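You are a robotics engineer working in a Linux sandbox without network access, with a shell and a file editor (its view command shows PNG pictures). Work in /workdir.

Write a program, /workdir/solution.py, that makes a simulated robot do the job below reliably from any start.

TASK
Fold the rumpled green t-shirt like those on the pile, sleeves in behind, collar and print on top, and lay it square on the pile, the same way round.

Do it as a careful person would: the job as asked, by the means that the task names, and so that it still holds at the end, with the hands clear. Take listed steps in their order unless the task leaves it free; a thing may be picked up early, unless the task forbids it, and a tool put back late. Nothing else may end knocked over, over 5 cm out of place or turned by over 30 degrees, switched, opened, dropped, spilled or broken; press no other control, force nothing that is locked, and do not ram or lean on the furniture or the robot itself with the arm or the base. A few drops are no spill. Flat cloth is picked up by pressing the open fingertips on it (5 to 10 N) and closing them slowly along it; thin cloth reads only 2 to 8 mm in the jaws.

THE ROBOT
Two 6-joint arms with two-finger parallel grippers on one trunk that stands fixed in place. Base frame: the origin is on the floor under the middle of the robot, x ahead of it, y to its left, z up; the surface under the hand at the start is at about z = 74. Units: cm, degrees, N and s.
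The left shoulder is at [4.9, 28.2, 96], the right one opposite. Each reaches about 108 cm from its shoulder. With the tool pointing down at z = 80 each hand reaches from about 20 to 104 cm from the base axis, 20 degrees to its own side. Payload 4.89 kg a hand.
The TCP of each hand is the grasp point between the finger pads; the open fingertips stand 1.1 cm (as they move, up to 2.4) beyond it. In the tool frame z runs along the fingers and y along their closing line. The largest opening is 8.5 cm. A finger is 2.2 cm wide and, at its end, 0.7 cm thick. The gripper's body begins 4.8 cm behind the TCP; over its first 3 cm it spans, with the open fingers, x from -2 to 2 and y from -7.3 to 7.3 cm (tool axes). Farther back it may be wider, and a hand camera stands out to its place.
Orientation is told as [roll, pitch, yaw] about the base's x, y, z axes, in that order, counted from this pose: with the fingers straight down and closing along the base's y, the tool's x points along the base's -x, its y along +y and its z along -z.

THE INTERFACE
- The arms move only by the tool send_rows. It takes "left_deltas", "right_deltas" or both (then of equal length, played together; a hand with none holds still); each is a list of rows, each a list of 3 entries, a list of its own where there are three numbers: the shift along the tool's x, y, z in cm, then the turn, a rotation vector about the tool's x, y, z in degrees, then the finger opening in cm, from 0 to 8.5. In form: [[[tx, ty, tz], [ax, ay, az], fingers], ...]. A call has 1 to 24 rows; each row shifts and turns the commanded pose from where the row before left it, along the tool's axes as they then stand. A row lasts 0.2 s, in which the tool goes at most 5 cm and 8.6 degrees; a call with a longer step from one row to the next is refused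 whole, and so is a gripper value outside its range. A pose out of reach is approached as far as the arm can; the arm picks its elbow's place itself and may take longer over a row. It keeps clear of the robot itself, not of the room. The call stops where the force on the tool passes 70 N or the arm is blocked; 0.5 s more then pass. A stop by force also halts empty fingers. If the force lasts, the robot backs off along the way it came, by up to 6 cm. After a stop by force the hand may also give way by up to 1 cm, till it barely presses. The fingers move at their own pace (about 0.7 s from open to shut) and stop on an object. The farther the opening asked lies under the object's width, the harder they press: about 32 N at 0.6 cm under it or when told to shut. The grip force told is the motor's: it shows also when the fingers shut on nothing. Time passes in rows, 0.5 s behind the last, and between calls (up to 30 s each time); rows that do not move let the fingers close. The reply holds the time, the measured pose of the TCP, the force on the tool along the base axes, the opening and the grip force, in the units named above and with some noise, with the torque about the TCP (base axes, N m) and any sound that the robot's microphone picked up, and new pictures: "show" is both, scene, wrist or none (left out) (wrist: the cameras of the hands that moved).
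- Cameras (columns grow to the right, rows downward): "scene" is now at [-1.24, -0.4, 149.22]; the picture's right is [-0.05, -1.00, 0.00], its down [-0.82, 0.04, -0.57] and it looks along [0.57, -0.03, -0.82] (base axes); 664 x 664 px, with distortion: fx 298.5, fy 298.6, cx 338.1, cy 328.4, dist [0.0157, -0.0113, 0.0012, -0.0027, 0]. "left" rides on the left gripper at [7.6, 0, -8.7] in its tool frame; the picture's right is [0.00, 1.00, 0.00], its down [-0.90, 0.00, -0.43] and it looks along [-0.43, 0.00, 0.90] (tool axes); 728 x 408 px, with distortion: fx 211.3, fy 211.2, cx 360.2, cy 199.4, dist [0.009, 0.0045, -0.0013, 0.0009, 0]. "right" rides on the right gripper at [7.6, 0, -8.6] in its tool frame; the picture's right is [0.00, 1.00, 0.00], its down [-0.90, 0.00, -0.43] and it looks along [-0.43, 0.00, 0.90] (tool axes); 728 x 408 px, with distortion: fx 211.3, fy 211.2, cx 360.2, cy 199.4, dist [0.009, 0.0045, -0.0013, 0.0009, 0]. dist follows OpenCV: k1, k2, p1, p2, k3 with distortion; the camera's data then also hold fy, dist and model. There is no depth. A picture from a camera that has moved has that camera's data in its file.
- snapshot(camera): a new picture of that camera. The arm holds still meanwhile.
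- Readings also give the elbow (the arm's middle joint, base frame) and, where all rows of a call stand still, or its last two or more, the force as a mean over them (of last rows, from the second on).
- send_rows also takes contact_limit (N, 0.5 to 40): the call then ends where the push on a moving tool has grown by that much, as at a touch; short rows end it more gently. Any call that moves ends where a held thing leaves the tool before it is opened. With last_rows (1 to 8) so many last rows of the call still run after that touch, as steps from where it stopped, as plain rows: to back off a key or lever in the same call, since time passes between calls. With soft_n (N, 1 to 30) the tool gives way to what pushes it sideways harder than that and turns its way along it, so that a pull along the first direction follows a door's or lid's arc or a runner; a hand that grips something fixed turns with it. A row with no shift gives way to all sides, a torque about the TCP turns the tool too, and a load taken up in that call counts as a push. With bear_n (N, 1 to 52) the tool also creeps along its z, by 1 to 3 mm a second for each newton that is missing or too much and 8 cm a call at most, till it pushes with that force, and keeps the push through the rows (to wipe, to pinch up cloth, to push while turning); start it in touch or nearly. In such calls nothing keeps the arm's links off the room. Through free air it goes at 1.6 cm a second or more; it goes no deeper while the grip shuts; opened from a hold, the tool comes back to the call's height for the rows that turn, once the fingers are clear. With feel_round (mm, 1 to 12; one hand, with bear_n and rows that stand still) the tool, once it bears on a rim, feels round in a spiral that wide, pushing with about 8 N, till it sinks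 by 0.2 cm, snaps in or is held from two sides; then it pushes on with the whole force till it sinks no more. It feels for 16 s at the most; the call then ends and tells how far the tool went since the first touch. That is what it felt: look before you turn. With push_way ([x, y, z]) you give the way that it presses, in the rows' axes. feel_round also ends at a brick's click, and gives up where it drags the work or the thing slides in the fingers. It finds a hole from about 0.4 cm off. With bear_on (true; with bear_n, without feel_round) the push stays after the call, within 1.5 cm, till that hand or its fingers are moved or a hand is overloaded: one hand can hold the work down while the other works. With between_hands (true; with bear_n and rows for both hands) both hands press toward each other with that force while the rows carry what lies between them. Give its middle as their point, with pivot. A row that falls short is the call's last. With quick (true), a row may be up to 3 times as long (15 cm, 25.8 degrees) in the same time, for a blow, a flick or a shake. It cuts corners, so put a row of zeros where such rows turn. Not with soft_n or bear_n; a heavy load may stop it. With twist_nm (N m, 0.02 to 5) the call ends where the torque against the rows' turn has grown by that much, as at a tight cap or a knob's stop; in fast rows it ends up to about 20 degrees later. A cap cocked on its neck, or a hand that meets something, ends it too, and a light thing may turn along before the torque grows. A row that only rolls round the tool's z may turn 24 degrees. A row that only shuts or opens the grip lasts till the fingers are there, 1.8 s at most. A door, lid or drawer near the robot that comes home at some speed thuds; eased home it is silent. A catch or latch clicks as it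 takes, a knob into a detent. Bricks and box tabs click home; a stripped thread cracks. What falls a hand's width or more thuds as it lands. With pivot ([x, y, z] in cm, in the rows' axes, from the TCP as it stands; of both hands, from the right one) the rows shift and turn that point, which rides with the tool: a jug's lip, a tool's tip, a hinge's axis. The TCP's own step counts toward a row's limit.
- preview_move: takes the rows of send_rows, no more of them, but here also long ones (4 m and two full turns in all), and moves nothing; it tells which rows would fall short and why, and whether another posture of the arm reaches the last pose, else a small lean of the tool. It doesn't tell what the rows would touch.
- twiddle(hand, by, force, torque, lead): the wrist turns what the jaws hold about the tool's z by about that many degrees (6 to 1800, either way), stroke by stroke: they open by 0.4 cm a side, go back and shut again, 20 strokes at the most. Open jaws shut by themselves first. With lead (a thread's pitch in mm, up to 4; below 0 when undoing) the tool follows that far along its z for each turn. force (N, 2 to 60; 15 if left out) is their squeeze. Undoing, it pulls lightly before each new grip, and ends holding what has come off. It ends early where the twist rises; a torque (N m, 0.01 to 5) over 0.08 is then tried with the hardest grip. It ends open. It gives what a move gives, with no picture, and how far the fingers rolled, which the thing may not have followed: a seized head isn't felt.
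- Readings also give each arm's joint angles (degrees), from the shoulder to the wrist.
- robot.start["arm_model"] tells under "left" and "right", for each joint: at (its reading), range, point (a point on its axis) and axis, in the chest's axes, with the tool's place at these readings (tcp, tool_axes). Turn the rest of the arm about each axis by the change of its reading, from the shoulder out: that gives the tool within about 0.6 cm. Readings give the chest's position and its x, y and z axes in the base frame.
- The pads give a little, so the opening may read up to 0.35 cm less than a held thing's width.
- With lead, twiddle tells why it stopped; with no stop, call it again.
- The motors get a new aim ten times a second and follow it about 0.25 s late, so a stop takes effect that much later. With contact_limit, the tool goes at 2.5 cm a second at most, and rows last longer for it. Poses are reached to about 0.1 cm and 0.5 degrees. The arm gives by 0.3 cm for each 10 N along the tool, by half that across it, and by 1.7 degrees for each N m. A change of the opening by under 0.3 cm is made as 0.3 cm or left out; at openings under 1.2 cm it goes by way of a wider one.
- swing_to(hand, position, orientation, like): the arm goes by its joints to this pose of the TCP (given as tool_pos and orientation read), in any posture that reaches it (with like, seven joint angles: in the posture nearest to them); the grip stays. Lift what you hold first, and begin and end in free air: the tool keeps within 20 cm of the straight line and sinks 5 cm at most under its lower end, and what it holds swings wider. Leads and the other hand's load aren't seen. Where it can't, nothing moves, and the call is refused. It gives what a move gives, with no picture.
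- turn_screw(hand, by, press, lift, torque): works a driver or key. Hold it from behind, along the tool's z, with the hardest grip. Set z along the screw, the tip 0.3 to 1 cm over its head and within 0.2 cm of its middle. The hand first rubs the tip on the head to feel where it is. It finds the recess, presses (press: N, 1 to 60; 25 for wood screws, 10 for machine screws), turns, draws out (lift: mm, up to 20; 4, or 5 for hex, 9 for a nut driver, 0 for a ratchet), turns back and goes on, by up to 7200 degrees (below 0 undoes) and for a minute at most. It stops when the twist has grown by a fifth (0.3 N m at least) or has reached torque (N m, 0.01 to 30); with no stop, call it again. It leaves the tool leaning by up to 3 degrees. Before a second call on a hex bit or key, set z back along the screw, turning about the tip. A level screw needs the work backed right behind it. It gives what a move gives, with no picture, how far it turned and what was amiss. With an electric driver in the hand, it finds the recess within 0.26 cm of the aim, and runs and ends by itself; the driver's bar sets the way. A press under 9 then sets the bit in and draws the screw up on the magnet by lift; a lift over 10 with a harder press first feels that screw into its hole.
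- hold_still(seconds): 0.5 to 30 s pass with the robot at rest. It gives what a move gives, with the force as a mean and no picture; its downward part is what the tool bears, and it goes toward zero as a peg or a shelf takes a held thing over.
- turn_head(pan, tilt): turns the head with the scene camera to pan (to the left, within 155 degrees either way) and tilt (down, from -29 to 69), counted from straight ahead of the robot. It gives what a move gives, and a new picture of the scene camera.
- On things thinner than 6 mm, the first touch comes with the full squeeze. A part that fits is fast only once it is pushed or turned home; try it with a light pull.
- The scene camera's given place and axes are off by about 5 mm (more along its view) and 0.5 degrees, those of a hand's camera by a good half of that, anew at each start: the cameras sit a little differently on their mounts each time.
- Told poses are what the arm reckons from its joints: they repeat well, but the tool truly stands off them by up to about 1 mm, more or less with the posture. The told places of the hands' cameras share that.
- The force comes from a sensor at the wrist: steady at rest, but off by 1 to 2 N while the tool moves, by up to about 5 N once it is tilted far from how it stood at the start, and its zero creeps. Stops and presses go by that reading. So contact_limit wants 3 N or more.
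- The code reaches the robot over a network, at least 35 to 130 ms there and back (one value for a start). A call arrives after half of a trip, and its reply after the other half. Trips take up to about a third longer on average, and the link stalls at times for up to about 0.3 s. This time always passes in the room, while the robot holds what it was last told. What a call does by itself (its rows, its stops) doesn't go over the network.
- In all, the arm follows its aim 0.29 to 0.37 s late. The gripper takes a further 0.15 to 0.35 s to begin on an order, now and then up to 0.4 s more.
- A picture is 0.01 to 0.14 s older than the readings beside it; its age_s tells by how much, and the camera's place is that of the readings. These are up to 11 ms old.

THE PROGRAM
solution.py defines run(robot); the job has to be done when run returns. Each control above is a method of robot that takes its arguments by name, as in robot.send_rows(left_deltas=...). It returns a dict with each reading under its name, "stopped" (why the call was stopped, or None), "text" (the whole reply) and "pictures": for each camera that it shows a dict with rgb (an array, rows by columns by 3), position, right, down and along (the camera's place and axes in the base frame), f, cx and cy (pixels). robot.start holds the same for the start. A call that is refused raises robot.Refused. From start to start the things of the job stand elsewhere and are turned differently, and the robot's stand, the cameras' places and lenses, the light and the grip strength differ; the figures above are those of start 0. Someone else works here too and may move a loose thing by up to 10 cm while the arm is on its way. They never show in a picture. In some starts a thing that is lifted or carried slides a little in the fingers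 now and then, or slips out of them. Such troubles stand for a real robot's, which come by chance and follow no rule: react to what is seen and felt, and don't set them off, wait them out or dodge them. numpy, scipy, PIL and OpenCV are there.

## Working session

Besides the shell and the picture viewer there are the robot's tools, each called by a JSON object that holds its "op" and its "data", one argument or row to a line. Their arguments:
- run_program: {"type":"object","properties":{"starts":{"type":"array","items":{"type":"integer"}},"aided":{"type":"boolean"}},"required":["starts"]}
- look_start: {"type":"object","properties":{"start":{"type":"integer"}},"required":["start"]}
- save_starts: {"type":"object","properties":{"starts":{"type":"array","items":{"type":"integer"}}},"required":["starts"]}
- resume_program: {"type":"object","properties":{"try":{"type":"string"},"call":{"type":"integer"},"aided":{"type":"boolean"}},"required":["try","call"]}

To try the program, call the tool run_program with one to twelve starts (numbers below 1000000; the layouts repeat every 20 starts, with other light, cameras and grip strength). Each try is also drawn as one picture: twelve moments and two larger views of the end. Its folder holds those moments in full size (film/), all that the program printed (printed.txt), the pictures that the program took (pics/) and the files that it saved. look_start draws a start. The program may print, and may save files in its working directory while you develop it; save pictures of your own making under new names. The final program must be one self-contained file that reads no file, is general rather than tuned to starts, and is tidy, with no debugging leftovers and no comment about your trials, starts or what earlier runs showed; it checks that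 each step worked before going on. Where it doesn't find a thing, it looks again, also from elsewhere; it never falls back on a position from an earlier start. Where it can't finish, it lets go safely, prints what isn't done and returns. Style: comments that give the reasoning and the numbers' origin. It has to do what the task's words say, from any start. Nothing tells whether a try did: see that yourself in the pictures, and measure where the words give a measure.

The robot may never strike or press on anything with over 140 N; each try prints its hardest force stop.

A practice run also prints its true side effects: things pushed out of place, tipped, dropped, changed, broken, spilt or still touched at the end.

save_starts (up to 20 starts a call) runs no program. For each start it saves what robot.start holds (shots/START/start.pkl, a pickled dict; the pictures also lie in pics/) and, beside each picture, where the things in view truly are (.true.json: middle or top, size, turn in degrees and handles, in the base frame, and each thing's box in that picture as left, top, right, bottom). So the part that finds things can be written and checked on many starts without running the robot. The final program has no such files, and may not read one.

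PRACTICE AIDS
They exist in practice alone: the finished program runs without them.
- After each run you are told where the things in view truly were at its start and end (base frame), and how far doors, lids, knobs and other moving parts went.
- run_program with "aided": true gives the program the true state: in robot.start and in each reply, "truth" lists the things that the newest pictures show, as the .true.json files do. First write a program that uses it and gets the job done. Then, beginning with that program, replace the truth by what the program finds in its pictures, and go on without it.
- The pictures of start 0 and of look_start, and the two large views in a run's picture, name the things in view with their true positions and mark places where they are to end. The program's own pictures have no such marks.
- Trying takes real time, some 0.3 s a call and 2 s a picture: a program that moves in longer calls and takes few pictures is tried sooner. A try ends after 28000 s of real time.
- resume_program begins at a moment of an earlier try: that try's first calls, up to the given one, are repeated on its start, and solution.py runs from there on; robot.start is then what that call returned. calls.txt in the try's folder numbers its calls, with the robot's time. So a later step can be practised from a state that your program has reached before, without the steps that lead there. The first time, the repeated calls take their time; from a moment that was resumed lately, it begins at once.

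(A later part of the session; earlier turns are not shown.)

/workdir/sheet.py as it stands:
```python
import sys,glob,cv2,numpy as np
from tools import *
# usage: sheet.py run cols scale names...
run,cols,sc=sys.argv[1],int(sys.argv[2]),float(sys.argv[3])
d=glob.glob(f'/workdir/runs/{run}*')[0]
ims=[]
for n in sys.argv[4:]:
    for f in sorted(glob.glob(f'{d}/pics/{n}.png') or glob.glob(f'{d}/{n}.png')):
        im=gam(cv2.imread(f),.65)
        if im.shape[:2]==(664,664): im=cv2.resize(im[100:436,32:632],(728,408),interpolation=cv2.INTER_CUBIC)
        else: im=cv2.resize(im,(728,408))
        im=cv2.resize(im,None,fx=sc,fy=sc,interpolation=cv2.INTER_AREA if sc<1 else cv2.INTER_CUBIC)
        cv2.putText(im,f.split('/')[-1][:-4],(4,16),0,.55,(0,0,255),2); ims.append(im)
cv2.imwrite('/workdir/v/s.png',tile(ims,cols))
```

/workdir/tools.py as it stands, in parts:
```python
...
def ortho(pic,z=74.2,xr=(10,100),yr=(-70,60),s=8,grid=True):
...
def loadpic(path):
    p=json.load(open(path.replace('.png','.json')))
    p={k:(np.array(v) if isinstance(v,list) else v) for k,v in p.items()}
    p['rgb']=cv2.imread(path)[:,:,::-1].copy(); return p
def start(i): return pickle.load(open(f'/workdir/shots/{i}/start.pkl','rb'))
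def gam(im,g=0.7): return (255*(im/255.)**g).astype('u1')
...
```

{"op": "run_program", "data": {
  "starts": [3,2,7,13,16,18],
  "aided": true
}}

```text
start 3: the program ran to its end; ended at 79 s after 22 calls; force stops 0; side effects: none; picture: runs/004_start3/film.png
truly, at the start (base frame, cm): green t-shirt middle [56.3, 0.7, 74.9], its own corners (two of the hem, then the upper outer ends) [[47.2, -7.4, 74.2], [34.2, 10.4, 74.3], [69.6, 25.0, 74.2], [53.5, -20.1, 74.1]], the middle of its top edge [75.8, -3.4, 74.2], 68% lying open; folded green t-shirt middle [48.4, -42.8, 77.1], turned -89.0 degrees; folded green t-shirt middle [49.2, -42.3, 75.0], turned -91.0 degrees; box of shirt bags middle [91.4, -48.5, 76.0], turned -92.0 degrees; box of collar cards middle [91.4, -25.5, 76.5], turned -87.0 degrees
truly, at the end (base frame, cm): green t-shirt middle [61.7, -11.3, 74.7], its own corners (two of the hem, then the upper outer ends) [[35.8, -8.3, 74.2], [36.7, -17.6, 74.2], [74.5, -11.2, 74.5], [73.3, -17.5, 74.1]], the middle of its top edge [83.4, -10.2, 74.2], 54% lying open; folded green t-shirt middle [48.4, -42.8, 77.1], turned -89.0 degrees; folded green t-shirt middle [49.2, -42.3, 75.0], turned -91.0 degrees
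Fz-0.1 r [62.8, -14.3, 80.3] w3.6/0.1 Fz0.8
#4 pinch t=15.5 real=195  l [72.5, 14.6, 76.6] w0.48/3.9 Fz8.2 r [62.8, -14.3, 76.7] w0.31/7.9 Fz7.4
#5 lift t=20.5 real=316  l [33.8, 25.3, 123.0] w0.29/26.4 Fz-0.6 r [34.2, -9.4, 123.3] w0.29/6.8 Fz-0.3
#6 laid t=25.2 real=391  l [78.0, 25.5, 77.3] w0.29/25.4 Fz0.2 r [78.1, -9.6, 77.3] w0.29/7.2 Fz0.5
#7 open t=26.6 real=407  l [78.0, 25.5, 77.3] w2.47/0.1 Fz-0.6 r [78.1, -9.6, 77.3] w2.47/0.1 Fz0.9
#8 survey t=30.1 real=420  l [57.0, 27.8, 114.0] w8.52/0.2 Fz-0.2 r [56.9, -12.0, 114.0] w8.47/0.0 Fz0.6
   T [[36.5, -10.1, 74.2], [36.0, 24.7, 75.2], [74.0, 34.0, 74.4], [73.0, -18.6, 74.1]] [83.1, 7.8, 74.2] 75.7 0.98
frame [36.45858668  7.550214  ] 1.0039444997848102 W 34.60845951798018 L 47.85410134239619 [36.6098111  26.41239123] [ 35.67067261 -27.1793807 ]
#9 hover t=33.7 real=426  l [72.1, 32.9, 80.3] w3.65/0.2 Fz0.5 r [38.6, 24.0, 80.4] w3.65/0.1 Fz0.8
#11 pinch t=44.2 real=539  l [72.0, 33.0, 76.6] w0.43/5.4 Fz7.9 r [38.7, 23.8, 76.7] w0.31/25.7 Fz6.7
#12 fold t=46.5 real=565  l [72.3, 18.1, 90.1] w0.41/3.5 Fz-0.2 r [38.7, 17.6, 81.5] w0.31/25.8 Fz0.7
#13 fold t=48.6 real=587  l [72.4, 4.8, 77.6] w0.41/4.2 Fz0.6 r [38.9, 12.8, 77.6] w0.31/25.5 Fz0.8
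#14 open t=50.1 real=599  l [72.4, 4.8, 77.6] w2.52/0.1 Fz0.7 r [38.9, 12.8, 77.6] w2.52/0.0 Fz0.8
#15 survey t=53.7 real=612  l [57.1, 27.9, 114.2] w8.52/0.2 Fz0.1 r [57.0, -12.1, 114.0] w8.52/0.1 Fz0.0
   T [[35.9, -8.9, 74.2], [36.3, 12.0, 75.6], [73.8, 5.3, 76.4], [73.2, -18.2, 74.2]] [83.2, 8.4, 74.2] 76.4 0.78
[-16.2 -16.1 -16.1 -16.4 -16.5 -16.5 -16.4 -23.1 -26.2 -23.2] [11.  11.2 11.1 11.  10.9 11.1 10.8 10.7 10.7 10.8]
#16 hover t=57.0 real=618  l [74.2, 17.6, 80.3] w3.6/0.1 Fz0.1 r [40.2, 17.4, 80.3] w3.65/0.1 Fz0.7
#18 pinch t=68.7 real=797  l [74.4, 17.6, 76.8] w0.48/26.1 Fz6.3 r [40.4, 17.4, 76.8] w0.65/10.5 Fz7.0
#19 fold t=71.1 real=833  l [74.6, -1.6, 94.8] w0.48/25.8 Fz-0.6 r [40.6, -2.1, 95.4] w0.65/10.7 Fz0.1
#20 fold t=73.5 real=871  l [74.4, -18.5, 78.6] w0.48/26.3 Fz0.1 r [41.0, -20.0, 78.6] w0.6/9.5 Fz0.4
#21 open t=74.9 real=884  l [74.4, -18.5, 78.6] w2.47/0.0 Fz0.7 r [41.0, -20.0, 78.5] w2.52/0.1 Fz1.0
#22 survey t=78.6 real=901  l [59.8, 13.0, 114.0] w8.52/0.1 Fz-0.5 r [59.8, -27.0, 114.0] w8.52/0.1 Fz0.2
   T [[35.8, -8.3, 74.2], [36.7, -17.6, 74.2], [74.5, -11.2, 74.5], [73.3, -17.5, 74.1]] [83.4, -10.2, 74.2] 76.9 0.54
[-29.  -28.9 -28.9 -29.  -29.1 -29.1 -29.2 -29.5 -29.8 -29.8] [-8.2 -8.3 -8.3 -8.4 -8.7 -8.5 -8.6 -8.9 -8.9 -9. ]

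start 2: the program ran to its end; ended at 72 s after 22 calls; force stops 0; side effects: none; picture: runs/004_start2/film.png
truly, at the start (base frame, cm): green t-shirt middle [55.3, -0.3, 74.9], its own corners (two of the hem, then the upper outer ends) [[45.6, -7.6, 74.2], [34.1, 11.1, 74.3], [70.6, 22.9, 74.2], [50.9, -20.8, 74.1]], the middle of its top edge [74.5, -6.0, 74.2], 68% lying open; folded green t-shirt middle [48.4, -42.8, 77.1], turned -89.0 degrees; folded green t-shirt middle [49.2, -42.3, 75.0], turned -91.0 degrees; box of size stickers middle [91.4, 36.5, 75.7], turned -97.0 degrees; box of swing tags middle [91.4, 49.5, 76.2], turned -86.0 degrees; box of collar cards middle [91.4, -25.5, 76.5], turned -87.0 degrees; box of shirt bags middle [91.4, -48.5, 76.0], turned -92.0 degrees
truly, at the end (base frame, cm): green t-shirt middle [62.5, 3.7, 74.7], its own corners (two of the hem, then the upper outer ends) [[37.9, -2.2, 75.0], [37.4, 9.1, 76.1], [77.5, 5.3, 75.4], [74.8, 5.6, 77.5]], the middle of its top edge [84.3, 5.1, 74.2], 56% lying open
/0.1 Fz1.0 r [58.4, -16.6, 80.4] w3.67/0.0 Fz0.9
#4 pinch t=14.2 real=169  l [72.0, 14.8, 76.6] w0.32/18.8 Fz6.9 r [58.4, -16.6, 76.6] w0.36/10.5 Fz6.8
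#5 lift t=18.5 real=286  l [33.7, 24.5, 122.8] w0.32/18.5 Fz-0.2 r [34.2, -14.4, 123.1] w0.32/10.4 Fz-1.4
#6 laid t=23.2 real=369  l [78.0, 24.3, 77.2] w0.32/18.0 Fz-0.3 r [77.9, -14.8, 77.0] w0.32/10.1 Fz0.8
#7 open t=24.8 real=391  l [78.0, 24.4, 77.2] w2.52/0.0 Fz-0.2 r [77.9, -14.8, 77.0] w2.52/0.0 Fz1.0
#8 survey t=28.5 real=406  l [57.0, 25.1, 114.0] w8.53/0.1 Fz0.6 r [57.2, -15.1, 114.1] w8.53/0.1 Fz-0.5
   T [[37.8, -13.1, 74.3], [37.2, 22.2, 74.6], [77.6, 26.7, 74.1], [76.0, -20.9, 74.1]] [84.0, 5.0, 74.2] 76.5 0.96
frame [37.5994625   4.17182509] -0.09021371604289918 W 34.200587412810755 L 46.21145754931432 [39.76422971 23.09081334] [ 36.44075588 -25.51447981]
#9 hover t=31.9 real=412  l [76.8, 25.6, 80.4] w3.56/0.1 Fz0.6 r [39.9, 20.3, 80.4] w3.6/0.0 Fz0.4
#11 pinch t=42.0 real=527  l [76.9, 25.6, 76.6] w0.68/15.8 Fz8.4 r [40.2, 20.3, 76.6] w0.36/11.5 Fz7.1
#12 fold t=43.9 real=552  l [76.8, 14.2, 86.7] w0.65/14.5 Fz0.4 r [40.1, 14.1, 81.3] w0.36/11.4 Fz-0.3
#13 fold t=45.9 real=575  l [76.7, 4.0, 77.6] w0.5/28.8 Fz1.1 r [40.1, 9.5, 77.7] w0.32/11.0 Fz0.0
#14 open t=47.5 real=589  l [76.7, 4.0, 77.6] w2.52/0.2 Fz1.3 r [40.1, 9.5, 77.7] w2.56/0.0 Fz-0.2
#15 survey t=51.7 real=605  l [57.0, 24.8, 114.0] w8.53/0.1 Fz0.0 r [57.1, -14.9, 114.0] w8.53/0.1 Fz-0.4
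   T [[37.6, -12.3, 74.2], [37.6, 10.4, 76.1], [77.6, 5.9, 75.3], [75.5, -20.9, 74.4]] [84.3, 5.9, 74.2] 77.1 0.74
[-16.2 -16.  -16.2 -16.2 -16.1 -16.1 -16.1 -21.5 -23.9 -23.5] [10.4 10.4 10.4 10.3 10.3 10.3 10.3  9.9  9.9  9.9]
#16 hover t=55.2 real=611  l [39.9, -12.0, 80.5] w3.6/0.0 Fz0.9 r [73.4, -20.0, 80.5] w3.6/0.1 Fz0.3
#18 pinch t=62.9 real=717  l [40.2, -11.9, 76.6] w0.25/17.3 Fz6.9 r [73.4, -19.8, 76.6] w0.29/28.8 Fz8.5
#19 fold t=65.1 real=756  l [40.1, -5.7, 81.4] w0.25/28.4 Fz-0.6 r [73.4, -5.8, 89.1] w0.29/29.1 Fz1.0
#20 fold t=67.1 real=793  l [40.1, -1.2, 77.6] w0.25/29.0 Fz-0.6 r [73.2, 6.4, 77.8] w0.29/29.3 Fz2.5
#21 open t=68.4 real=812  l [40.1, -1.2, 77.6] w2.52/0.0 Fz-0.4 r [73.2, 6.4, 77.8] w2.45/0.0 Fz2.5
#22 survey t=72.5 real=831  l [56.9, 25.2, 113.9] w8.53/0.1 Fz0.1 r [57.1, -14.9, 114.1] w8.53/0.1 Fz0.4
   T [[37.9, -2.2, 75.0], [37.4, 9.1, 76.1], [77.5, 5.3, 75.4], [74.8, 5.6, 77.5]] [84.3, 5.1, 74.2] 77.5 0.56
[-12.  -12.  -11.8 -11.8 -11.5 -11.5 -11.3 -11.3 -11.3 -11.3] [9.2 9.2 9.2 9.3 9.3 9.3 9.3 9.1 9.1 9.1]

start 7: the program ran to its end; ended at 77 s after 22 calls; force stops 0; side effects: none; picture: runs/004_start7/film.png
truly, at the start (base frame, cm): green t-shirt middle [52.6, -0.1, 74.9], its own corners (two of the hem, then the upper outer ends) [[42.7, -7.2, 74.2], [31.7, 11.8, 74.3], [68.4, 22.7, 74.2], [47.7, -20.5, 74.1]], the middle of its top edge [71.6, -6.2, 74.2], 68% lying open; folded green t-shirt middle [48.4, -37.8, 77.1], turned -89.0 degrees; folded green t-shirt middle [49.2, -37.3, 75.0], turned -91.0 degrees; box of size stickers middle [91.4, 41.5, 75.7], turned -97.0 degrees; box of collar cards middle [91.4, -20.5, 76.5], turned -87.0 degrees; box of shirt bags middle [91.4, -43.5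, 76.0], turned -92.0 degrees
truly, at the end (base frame, cm): green t-shirt middle [62.5, -10.5, 74.8], its own corners (two of the hem, then the upper outer ends) [[35.9, -8.5, 74.2], [43.1, -27.2, 76.1], [75.0, -8.2, 74.4], [73.6, -17.7, 74.1]], the middle of its top edge [83.8, -7.4, 74.2], 55% lying open; folded green t-shirt middle [48.5, -38.4, 77.1], turned -88.0 degrees; folded green t-shirt middle [49.4, -37.8, 75.0], turned -91.0 degrees
r [57.6, -15.6, 80.4] w3.6/0.2 Fz0.3
#4 pinch t=15.2 real=194  l [70.2, 12.1, 76.6] w0.36/9.8 Fz7.0 r [57.6, -15.7, 76.6] w0.32/10.6 Fz6.7
#5 lift t=19.5 real=304  l [34.2, 25.8, 123.0] w0.36/9.5 Fz0.0 r [33.9, -9.5, 123.0] w0.32/10.9 Fz-0.7
#6 laid t=24.9 real=393  l [77.7, 25.5, 77.0] w0.36/8.3 Fz-0.2 r [77.9, -9.6, 77.1] w0.28/10.5 Fz-0.1
#7 open t=27.1 real=412  l [77.8, 25.5, 77.0] w2.52/0.1 Fz-0.4 r [77.9, -9.7, 77.0] w2.48/0.0 Fz0.1
#8 survey t=30.7 real=424  l [57.0, 28.1, 114.0] w8.48/0.0 Fz-0.3 r [57.0, -11.9, 114.1] w8.52/0.1 Fz0.4
   T [[36.3, -9.4, 75.3], [40.0, 22.8, 74.2], [74.8, 31.8, 74.7], [73.3, -18.0, 74.1]] [83.1, 7.9, 74.2] 77.4 0.96
frame [36.36883576  6.89369237] 3.233328629867329 W 34.866330558410475 L 49.176803980380974 [37.80050387 23.21122231] [ 34.92398745 -27.70759203]
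#9 hover t=34.1 real=430  l [72.3, 30.7, 80.4] w3.6/0.1 Fz0.5 r [37.8, 23.4, 80.4] w3.68/0.1 Fz0.4
#11 pinch t=43.9 real=529  l [72.4, 30.7, 76.6] w0.32/17.2 Fz8.2 r [38.0, 23.5, 76.6] w0.0/3.0 Fz6.9
#12 fold t=45.9 real=552  l [73.0, 18.4, 87.4] w0.28/16.9 Fz-1.6 r [38.3, 16.4, 82.2] w0.0/2.8 Fz0.0
#13 fold t=47.8 real=574  l [73.6, 7.8, 77.6] w0.32/17.1 Fz-1.9 r [38.6, 11.1, 77.6] w0.0/2.9 Fz-0.6
#14 open t=49.4 real=587  l [73.6, 7.8, 77.6] w2.52/0.0 Fz-2.1 r [38.6, 11.1, 77.6] w2.48/0.1 Fz-0.2
#15 survey t=52.5 real=605  l [56.9, 28.2, 113.9] w8.52/0.0 Fz0.2 r [57.0, -12.0, 114.1] w8.52/0.1 Fz-0.3
   T [[36.0, -9.4, 74.8], [41.5, 23.1, 74.2], [73.0, 8.9, 77.4], [73.4, -18.1, 74.1]] [83.1, 8.3, 74.2] 77.7 0.79
[-16.  -16.1 -16.5 -16.7 -17.2 -17.2 -21.8 -24.6 -27.5 -23.1] [13.4 16.2 15.6 12.7 11.7 10.7 10.5 10.4 10.2 10.2]
#16 hover t=55.9 real=611  l [73.9, 17.2, 80.4] w3.68/0.0 Fz-0.3 r [39.6, 20.8, 80.1] w3.64/0.0 Fz0.0
#18 pinch t=66.5 real=766  l [73.9, 16.9, 76.8] w0.72/16.9 Fz5.5 r [39.8, 20.9, 76.6] w0.48/9.7 Fz6.5
#19 fold t=69.5 real=817  l [74.9, -0.5, 92.8] w0.68/16.4 Fz-1.1 r [40.9, -2.2, 98.7] w0.44/8.6 Fz-0.4
#20 fold t=71.7 real=851  l [75.0, -15.5, 78.4] w0.68/15.0 Fz-0.6 r [42.0, -24.0, 78.2] w0.44/8.6 Fz-0.2
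#21 open t=73.0 real=869  l [75.0, -15.5, 78.4] w2.48/0.2 Fz-1.0 r [42.0, -24.0, 78.3] w2.52/0.0 Fz4.0
#22 survey t=77.2 real=886  l [60.4, 13.3, 113.9] w8.52/0.1 Fz-0.3 r [60.3, -27.0, 114.0] w8.52/0.0 Fz-0.4
   T [[35.9, -8.5, 74.2], [43.1, -27.2, 76.1], [75.0, -8.2, 74.4], [73.6, -17.7, 74.1]] [83.8, -7.4, 74.2] 77.8 0.55
[-32.3 -34.5 -33.7 -31.9 -29.9 -28.  -27.6 -27.  -27.1 -26.5] [-8.2 -8.  -8.3 -8.1 -8.1 -8.1 -8.2 -8.4 -8.4 -8.6]

start 13: the program ran to its end; ended at 69 s after 22 calls; force stops 0; side effects: none; picture: runs/004_start13/film.png
truly, at the start (base frame, cm): green t-shirt middle [54.1, 6.4, 74.9], its own corners (two of the hem, then the upper outer ends) [[45.0, -1.7, 74.2], [32.0, 16.0, 74.3], [67.3, 30.8, 74.2], [51.4, -14.4, 74.1]], the middle of its top edge [73.6, 2.4, 74.2], 68% lying open; box of collar cards middle [86.4, -20.5, 76.5], turned -87.0 degrees; folded green t-shirt middle [43.4, -37.8, 77.1], turned -89.0 degrees; folded green t-shirt middle [44.2, -37.3, 75.0], turned -91.0 degrees; box of shirt bags middle [86.4, -43.5, 76.0], turned -92.0 degrees; box of size stickers middle [86.4, 41.5, 75.7], turned -97.0 degrees
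truly, at the end (base frame, cm): green t-shirt middle [62.8, -9.5, 74.9], its own corners (two of the hem, then the upper outer ends) [[37.2, -7.9, 75.3], [39.9, -17.3, 74.2], [75.9, -10.4, 75.1], [75.4, -16.8, 74.1]], the middle of its top edge [84.3, -8.3, 74.2], 49% lying open; box of collar cards middle [87.3, -20.9, 76.5], turned -90.0 degrees; folded green t-shirt middle [43.4, -37.8, 77.1], turned -89.0 degrees
, -9.1, 76.6] w0.48/4.3 Fz7.8
#5 lift t=19.4 real=299  l [34.0, 26.9, 123.1] w0.45/1.8 Fz-0.4 r [34.0, -10.8, 123.2] w0.4/2.8 Fz0.0
#6 laid t=23.9 real=381  l [77.9, 26.8, 77.1] w0.45/2.4 Fz-0.5 r [78.0, -10.8, 77.0] w0.35/2.6 Fz2.0
#7 open t=25.3 real=401  l [77.9, 26.8, 77.1] w2.53/0.0 Fz-0.1 r [78.0, -10.8, 77.1] w2.48/0.1 Fz1.2
#8 survey t=26.6 real=412 STOP stopped in row 4 (left hand): the arm was blocked; the commanded pose is now the measured one  l [79.4, 26.8, 81.0] w2.53/0.0 Fz-0.3 r [79.6, -10.9, 81.2] w2.48/0.2 Fz0.4
   T [[37.1, -9.3, 75.2], [36.5, 25.2, 74.6], [75.8, 30.5, 74.6], [76.3, -15.9, 74.1]] [83.8, 8.2, 74.2] 76.9 0.96
frame [42.54792672  8.22796993] 1.9767814663092071 W 33.60942061376653 L 41.05446060209741 [32.0534791  22.67985837] [ 32.57573711 -25.96710707]
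#9 hover t=30.1 real=418  l [73.2, 30.5, 80.4] w3.6/0.1 Fz0.3 r [44.5, 24.2, 80.1] w3.55/0.0 Fz0.6
#11 pinch t=40.8 real=534  l [73.3, 30.4, 76.8] w0.64/7.5 Fz6.3 r [44.6, 24.1, 76.6] w0.35/20.3 Fz7.1
#12 fold t=42.7 real=558  l [73.6, 19.3, 86.4] w0.45/19.9 Fz-0.5 r [44.6, 18.2, 81.0] w0.35/19.8 Fz-0.3
#13 fold t=44.7 real=582  l [74.0, 9.6, 77.6] w0.45/19.6 Fz-1.0 r [44.9, 14.0, 77.6] w0.35/19.7 Fz-0.8
#14 open t=46.3 real=594  l [74.0, 9.6, 77.6] w2.53/0.1 Fz-0.9 r [44.9, 14.1, 77.6] w2.56/0.0 Fz-0.6
#15 survey t=49.4 real=613  l [57.1, 28.1, 114.0] w8.48/0.1 Fz0.1 r [57.1, -11.9, 114.0] w8.51/0.1 Fz0.5
   T [[37.1, -8.4, 75.2], [37.2, 12.4, 75.6], [75.9, 10.9, 76.2], [76.0, -16.1, 74.1]] [83.9, 8.9, 74.2] 77.6 0.77
[-17.3 -17.5 -17.4 -17.7 -18.1 -22.6 -24.1 -25.9 -23.  -14.7] [10.5 10.6 10.4 10.3 10.2 10.  10.1  9.9 10.  10.1]
#16 hover t=52.7 real=618  l [80.2, 18.1, 80.3] w3.6/0.1 Fz0.1 r [46.2, 17.4, 80.3] w3.65/0.1 Fz1.1
#18 pinch t=59.3 real=728  l [80.2, 18.0, 76.8] w0.45/19.6 Fz7.8 r [46.3, 17.5, 76.8] w0.45/20.2 Fz7.4
#19 fold t=61.7 real=765  l [80.8, 0.1, 93.9] w0.45/19.5 Fz-0.3 r [46.8, -0.9, 94.9] w0.45/19.8 Fz-0.4
#20 fold t=63.9 real=805  l [81.1, -15.6, 78.6] w0.45/19.9 Fz0.1 r [47.6, -17.9, 78.7] w0.45/19.8 Fz0.4
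#21 open t=65.4 real=824  l [81.1, -15.6, 78.6] w2.53/0.1 Fz0.2 r [47.6, -17.9, 78.7] w2.53/0.1 Fz0.5
#22 survey t=68.9 real=840  l [65.9, 14.0, 114.0] w8.48/0.0 Fz-0.5 r [66.0, -25.9, 113.9] w8.48/0.0 Fz-0.3
   T [[37.2, -7.9, 75.3], [39.9, -17.3, 74.2], [75.9, -10.4, 75.1], [75.4, -16.8, 74.1]] [84.3, -8.3, 74.2] 77.6 0.49
[-28.9 -28.2 -28.4 -28.3 -27.9 -27.6 -27.5 -27.9 -28.  -27.6] [ -8.1  -8.2  -8.4  -8.3  -8.2 -16.   -8.5  -8.7  -8.8  -9.5]

start 16: the program ran to its end; ended at 73 s after 22 calls; force stops 0; side effects: none; picture: runs/004_start16/film.png
truly, at the start (base frame, cm): green t-shirt middle [55.8, -2.5, 74.9], its own corners (two of the hem, then the upper outer ends) [[45.9, -9.5, 74.2], [34.9, 9.5, 74.3], [71.8, 20.2, 74.3], [50.7, -22.9, 74.1]], the middle of its top edge [74.7, -8.8, 74.2], 68% lying open; folded green t-shirt middle [48.4, -37.8, 77.1], turned -89.0 degrees; folded green t-shirt middle [49.2, -37.3, 75.0], turned -91.0 degrees; box of size stickers middle [91.4, 41.5, 75.7], turned -97.0 degrees; box of collar cards middle [91.4, -20.5, 76.5], turned -87.0 degrees; box of shirt bags middle [91.4, -43.5, 76.0], turned -92.0 degrees
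truly, at the end (base frame, cm): green t-shirt middle [62.8, 4.4, 74.7], its own corners (two of the hem, then the upper outer ends) [[38.1, -0.3, 75.8], [37.7, 7.3, 75.5], [77.0, 4.8, 76.0], [74.5, 7.8, 76.9]], the middle of its top edge [84.6, 5.5, 74.2], 53% lying open; folded green t-shirt middle [48.4, -37.8, 77.1], turned -89.0 degrees
 Fz0.8 r [58.4, -18.9, 80.4] w3.63/0.1 Fz-0.6
#4 pinch t=14.5 real=162  l [72.9, 12.0, 76.6] w0.28/35.0 Fz6.3 r [58.4, -18.9, 76.6] w0.32/14.9 Fz6.9
#5 lift t=18.8 real=276  l [34.2, 25.1, 123.1] w0.28/35.0 Fz0.0 r [34.1, -15.0, 123.1] w0.32/15.2 Fz-0.9
#6 laid t=23.4 real=363  l [78.2, 24.8, 77.4] w0.28/35.0 Fz0.9 r [77.7, -14.8, 76.9] w0.32/15.0 Fz0.8
#7 open t=24.7 real=382  l [78.2, 24.9, 77.4] w2.48/0.0 Fz0.9 r [77.7, -14.9, 77.0] w2.53/0.1 Fz2.7
#8 survey t=28.0 real=399  l [57.0, 24.9, 113.9] w8.51/0.0 Fz-0.3 r [57.0, -14.9, 113.8] w8.49/0.0 Fz-0.8
   T [[38.2, -12.6, 74.2], [37.7, 23.0, 74.5], [76.8, 27.5, 74.1], [75.9, -20.3, 74.8]] [84.3, 5.5, 74.2] 76.5 0.95
frame [36.99692996  5.13629698] -0.27101882121506504 W 34.80055664406645 L 48.775733886783485 [38.09165575 23.64414689] [ 36.12629595 -25.96570455]
#9 hover t=31.5 real=406  l [74.7, 27.1, 80.6] w3.63/0.0 Fz0.2 r [39.3, 21.5, 80.5] w3.63/0.0 Fz-0.5
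#11 pinch t=37.7 real=467  l [74.6, 27.0, 76.7] w0.44/34.6 Fz6.3 r [39.7, 21.5, 76.6] w0.28/26.4 Fz6.0
#12 fold t=40.5 real=503  l [74.5, 14.5, 87.8] w0.44/34.7 Fz0.4 r [39.5, 14.6, 82.1] w0.28/26.3 Fz-0.4
#13 fold t=43.4 real=538  l [74.4, 3.2, 77.7] w0.44/34.6 Fz1.6 r [39.5, 9.3, 77.6] w0.28/26.9 Fz1.1
#14 open t=44.7 real=552  l [74.4, 3.2, 77.7] w2.53/0.0 Fz1.4 r [39.5, 9.3, 77.6] w2.48/0.1 Fz1.2
#15 survey t=48.2 real=571  l [57.1, 25.2, 113.9] w8.49/0.1 Fz0.7 r [56.9, -15.1, 114.0] w8.49/0.1 Fz-0.5
   T [[37.9, -11.3, 74.3], [37.8, 8.7, 75.5], [77.0, 5.3, 76.5], [75.5, -20.1, 74.6]] [84.6, 6.2, 74.2] 77.2 0.73
[-16.5 -15.7 -16.1 -16.1 -16.1 -16.4 -16.6 -22.  -24.6 -25.4] [10.3 10.3 10.3 10.1 10.1 10.2 10.  10.   9.8  9.8]
#16 hover t=51.8 real=577  l [39.2, -11.2, 80.4] w3.63/0.1 Fz1.2 r [72.5, -19.5, 80.3] w3.56/0.0 Fz-0.1
#18 pinch t=62.0 real=696  l [39.5, -11.2, 76.7] w0.23/19.4 Fz5.6 r [72.4, -19.4, 76.6] w0.23/23.2 Fz7.0
#19 fold t=64.8 real=743  l [39.4, -4.5, 82.2] w0.21/18.4 Fz0.2 r [72.6, -4.6, 90.0] w0.23/23.6 Fz-0.5
#20 fold t=67.7 real=794  l [39.5, 1.0, 77.6] w0.21/18.0 Fz-0.2 r [72.1, 8.8, 77.7] w0.23/23.5 Fz-0.3
#21 open t=69.0 real=812  l [39.5, 1.0, 77.6] w2.53/0.1 Fz-0.1 r [72.1, 8.7, 77.7] w2.53/0.0 Fz-0.4
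#22 survey t=73.2 real=831  l [57.0, 25.2, 113.9] w8.51/0.1 Fz0.0 r [56.9, -15.1, 113.8] w8.49/0.1 Fz-1.0
   T [[38.1, -0.3, 75.8], [37.7, 7.3, 75.5], [77.0, 4.8, 76.0], [74.5, 7.8, 76.9]] [84.6, 5.5, 74.2] 77.7 0.53
[-11.3 -11.3 -11.3 -11.1 -11.1 -11.  -11.  -10.8 -11.  -11. ] [8.9 9.1 9.1 9.1 9.1 9.  9.2 9.  9.  9. ]

start 18: the program ran to its end; ended at 83 s after 22 calls; force stops 0; side effects: none; picture: runs/004_start18/film.png
truly, at the start (base frame, cm): green t-shirt middle [52.5, -0.3, 74.9], its own corners (two of the hem, then the upper outer ends) [[41.0, -4.0, 74.2], [36.2, 17.4, 74.3], [74.5, 16.6, 74.3], [41.6, -18.2, 74.1]], the middle of its top edge [68.8, -11.9, 74.2], 68% lying open; folded green t-shirt middle [48.4, -42.8, 77.1], turned -89.0 degrees; folded green t-shirt middle [49.2, -42.3, 75.0], turned -91.0 degrees
truly, at the end (base frame, cm): green t-shirt middle [60.6, 4.2, 74.7], its own corners (two of the hem, then the upper outer ends) [[35.7, -1.4, 75.1], [36.1, 8.5, 75.6], [71.1, 6.3, 75.9], [69.7, -0.2, 77.2]], the middle of its top edge [82.6, 4.2, 74.2], 56% lying open
.4 r [53.8, -16.6, 80.4] w3.63/0.1 Fz0.0
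#4 pinch t=16.6 real=236  l [72.8, 4.6, 76.6] w0.37/24.5 Fz8.1 r [53.8, -16.6, 76.6] w0.37/9.6 Fz6.7
#5 lift t=22.3 real=347  l [34.1, 21.0, 123.2] w0.37/24.7 Fz-0.5 r [34.3, -11.2, 123.1] w0.32/8.3 Fz-1.3
#6 laid t=26.9 real=414  l [78.0, 21.6, 77.2] w0.32/24.4 Fz-0.1 r [77.9, -11.3, 77.1] w0.32/8.5 Fz0.1
#7 open t=28.6 real=429  l [78.0, 21.6, 77.2] w2.53/0.0 Fz-0.4 r [77.9, -11.3, 77.1] w2.55/0.1 Fz0.6
#8 survey t=32.0 real=447  l [57.1, 24.9, 113.9] w8.51/0.1 Fz0.0 r [57.0, -15.1, 113.9] w8.51/0.0 Fz-0.4
   T [[36.1, -12.0, 75.3], [35.7, 21.8, 75.3], [71.1, 24.9, 74.1], [71.2, -14.8, 74.1]] [83.0, 4.3, 74.2] 76.2 0.95
frame [35.59023583  4.97532703] -0.13097306620092342 W 34.40082448321828 L 48.022383431236356 [33.7552148  23.90189678] [ 32.06402878 -23.7020935 ]
#9 hover t=36.7 real=454  l [68.6, 27.3, 80.4] w3.63/0.1 Fz0.3 r [38.0, 21.0, 80.4] w3.56/0.1 Fz0.2
#11 pinch t=46.4 real=553  l [68.8, 27.2, 76.7] w0.37/15.9 Fz6.7 r [38.2, 21.1, 76.6] w0.28/9.4 Fz6.5
#12 fold t=48.5 real=576  l [68.8, 14.9, 87.6] w0.32/15.2 Fz0.1 r [38.1, 15.0, 81.4] w0.28/8.6 Fz-0.2
#13 fold t=50.5 real=597  l [68.7, 4.0, 77.5] w0.32/15.3 Fz1.4 r [38.1, 10.2, 77.7] w0.28/8.6 Fz1.3
#14 open t=52.3 real=612  l [68.7, 4.0, 77.5] w2.53/0.0 Fz1.0 r [38.1, 10.2, 77.7] w2.48/0.0 Fz1.0
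#15 survey t=55.7 real=630  l [57.0, 24.9, 114.1] w8.51/0.0 Fz0.2 r [56.9, -15.0, 114.0] w8.51/0.0 Fz-0.7
   T [[35.5, -10.5, 75.3], [36.3, 9.9, 75.6], [71.2, 7.3, 76.1], [71.2, -14.8, 74.1]] [82.8, 5.3, 74.2] 76.9 0.75
[-15.6 -16.  -16.2 -16.3 -16.1 -16.5 -16.7 -22.1 -22.9 -21.7] [11.  11.  10.8 10.9 10.7 10.7 10.7 10.5 10.5 10.5]
#16 hover t=59.6 real=637  l [37.9, -11.2, 80.5] w3.63/0.0 Fz0.3 r [67.0, -17.4, 80.4] w3.61/0.0 Fz-0.1
#18 pinch t=71.8 real=815  l [38.1, -11.2, 76.6] w0.28/11.6 Fz7.4 r [67.1, -17.2, 76.6] w0.28/9.5 Fz6.0
#19 fold t=74.7 real=855  l [38.0, -5.0, 81.5] w0.28/11.6 Fz-0.1 r [67.1, -5.2, 87.4] w0.28/8.6 Fz-1.1
#20 fold t=77.7 real=885  l [38.1, -0.3, 77.7] w0.28/11.4 Fz-0.1 r [67.0, 5.7, 77.6] w0.28/8.7 Fz-1.3
#21 open t=79.3 real=900  l [38.1, -0.3, 77.7] w2.48/0.1 Fz0.1 r [67.0, 5.7, 77.6] w2.48/0.1 Fz-0.8
#22 survey t=82.7 real=915  l [57.1, 24.9, 113.9] w8.51/0.0 Fz0.2 r [57.0, -14.9, 114.1] w8.51/0.1 Fz0.2
   T [[35.7, -1.4, 75.1], [36.1, 8.5, 75.6], [71.1, 6.3, 75.9], [69.7, -0.2, 77.2]] [82.6, 4.2, 74.2] 78.0 0.56
[-11.4 -11.4 -11.4 -11.1 -11.1 -11.1 -10.9 -10.5 -10.7 -10.5] [ 9.8 10.   9.8  9.9  9.9  9.7  9.7  9.7  9.7  9.7]
```

```bash
cd /workdir; cat > mont.py <<'E'
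import sys,glob,re,cv2,numpy as np
from tools import *
# usage: mont.py run scale idx,idx,... (indices into the scene pictures) -> top views, one row for each start
run,s=sys.argv[1],float(sys.argv[2]); idx=[int(x) for x in sys.argv[3].split(',')]
yr=(-30,45) if len(sys.argv)<5 else eval(sys.argv[4])
rows=[]
for d in sorted(glob.glob(f'/workdir/runs/{run}*'),key=lambda x:int(re.findall(r'start(\d+)',x)[0])):
    fs=sorted(glob.glob(d+'/pics/*scene.png')); row=[]
    for i in idx:
        if i<len(fs):
            im=gam(ortho(loadpic(fs[i]),xr=(24,88),yr=yr,s=s),.6); cv2.putText(im,d.split('_')[-1][5:]+':'+fs[i].split('/')[-1][:3],(25,30),0,.6,(0,0,255),2)
        else: im=np.zeros((int(64*s),int((yr[1]-yr[0])*s),3),'u1')
        row.append(im)
    rows.append(row)
if len(idx)<len(rows): rows=list(zip(*rows))
cv2.imwrite('/workdir/v/a.png',np.vstack([np.hstack(r) for r in rows]))
E
python3 mont.py 004 4.4 4,7,10; ls runs/004_start3/pics | grep scene.png
```

```text
000_scene.png
001_scene.png
006_scene.png
007_scene.png
009_scene.png
014_scene.png
015_scene.png
017_scene.png
022_scene.png
023_scene.png
025_scene.png
```

View /workdir/v/a.png

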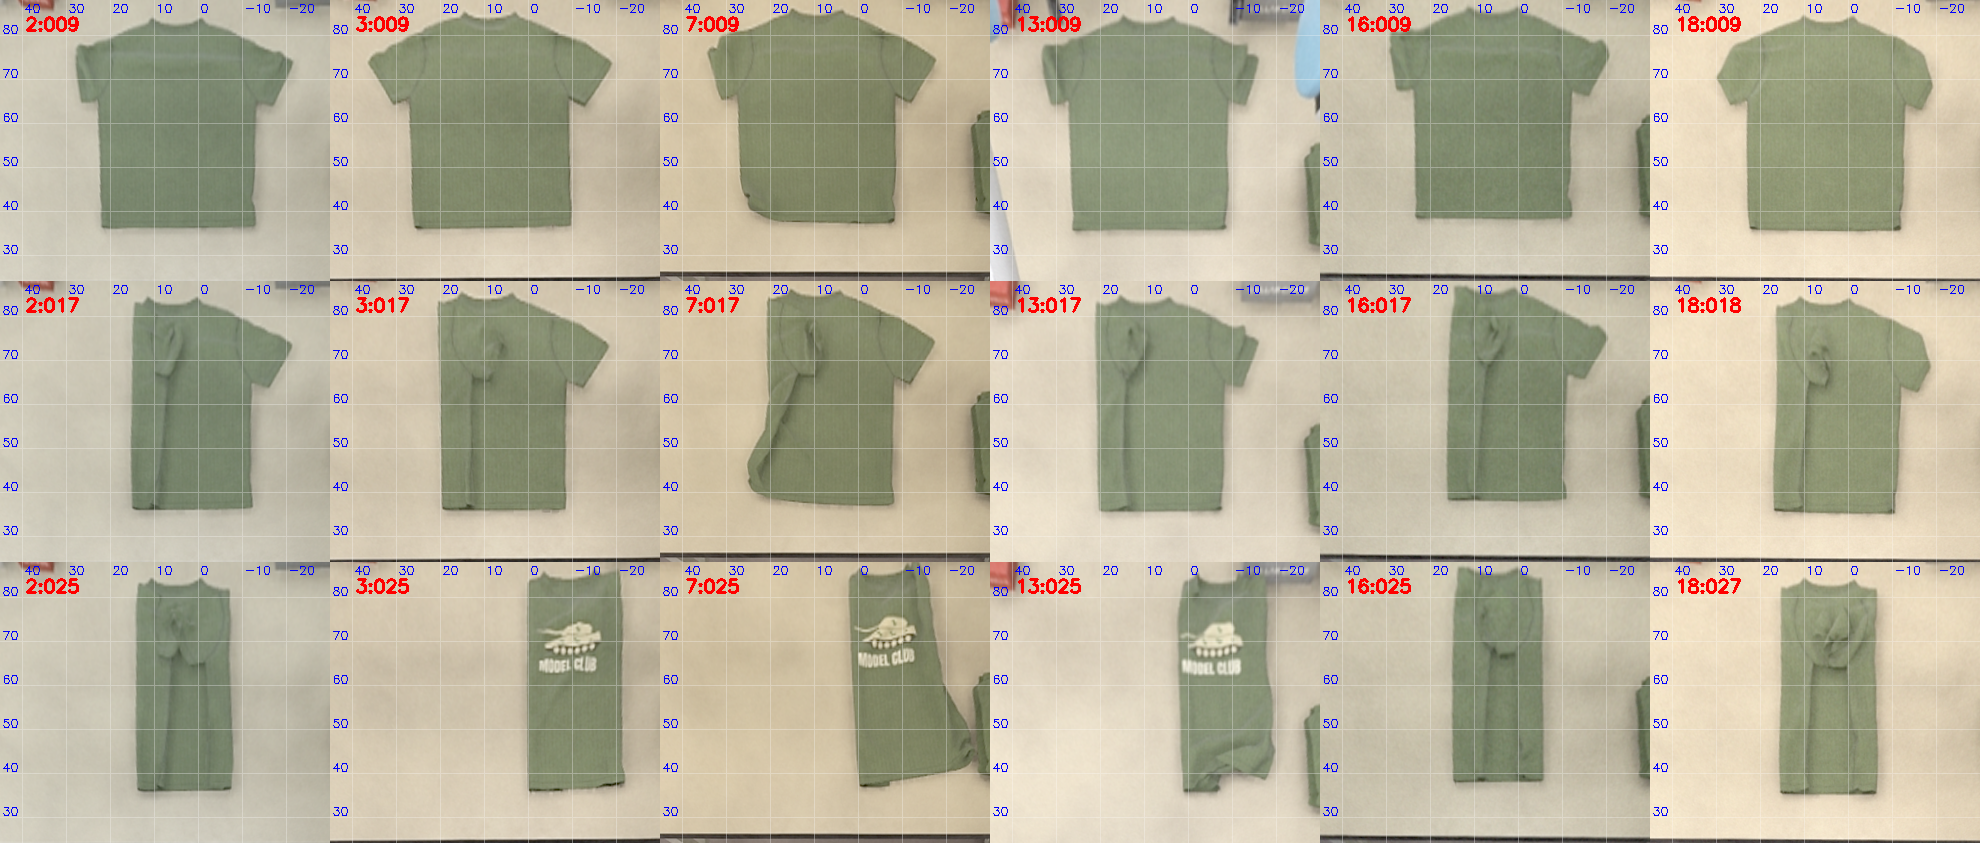

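```bash
cd /workdir; python3 sheet.py 004_start3 3 0.9 005_left 005_right 007_left 007_right 008_left 008_right 009_left 012_left 012_right 015_left 015_right 017_left 020_left 020_right 022_left 023_left 023_right 025_left; cat runs/004_start3/calls.txt | tr '\n' ';'
```

```text
1 1.2 s turn_head;2 4.2 s send_rows;3 5.5 s send_rows;4 15.5 s send_rows;5 20.5 s send_rows;6 25.2 s send_rows;7 26.6 s send_rows;8 30.1 s send_rows;9 33.7 s send_rows;10 35.0 s send_rows;11 44.2 s send_rows;12 46.5 s send_rows;13 48.6 s send_rows;14 50.1 s send_rows;15 53.7 s send_rows;16 57.0 s send_rows;17 58.2 s send_rows;18 68.7 s send_rows;19 71.1 s send_rows;20 73.5 s send_rows;21 74.9 s send_rows;22 78.6 s send_rows;
```

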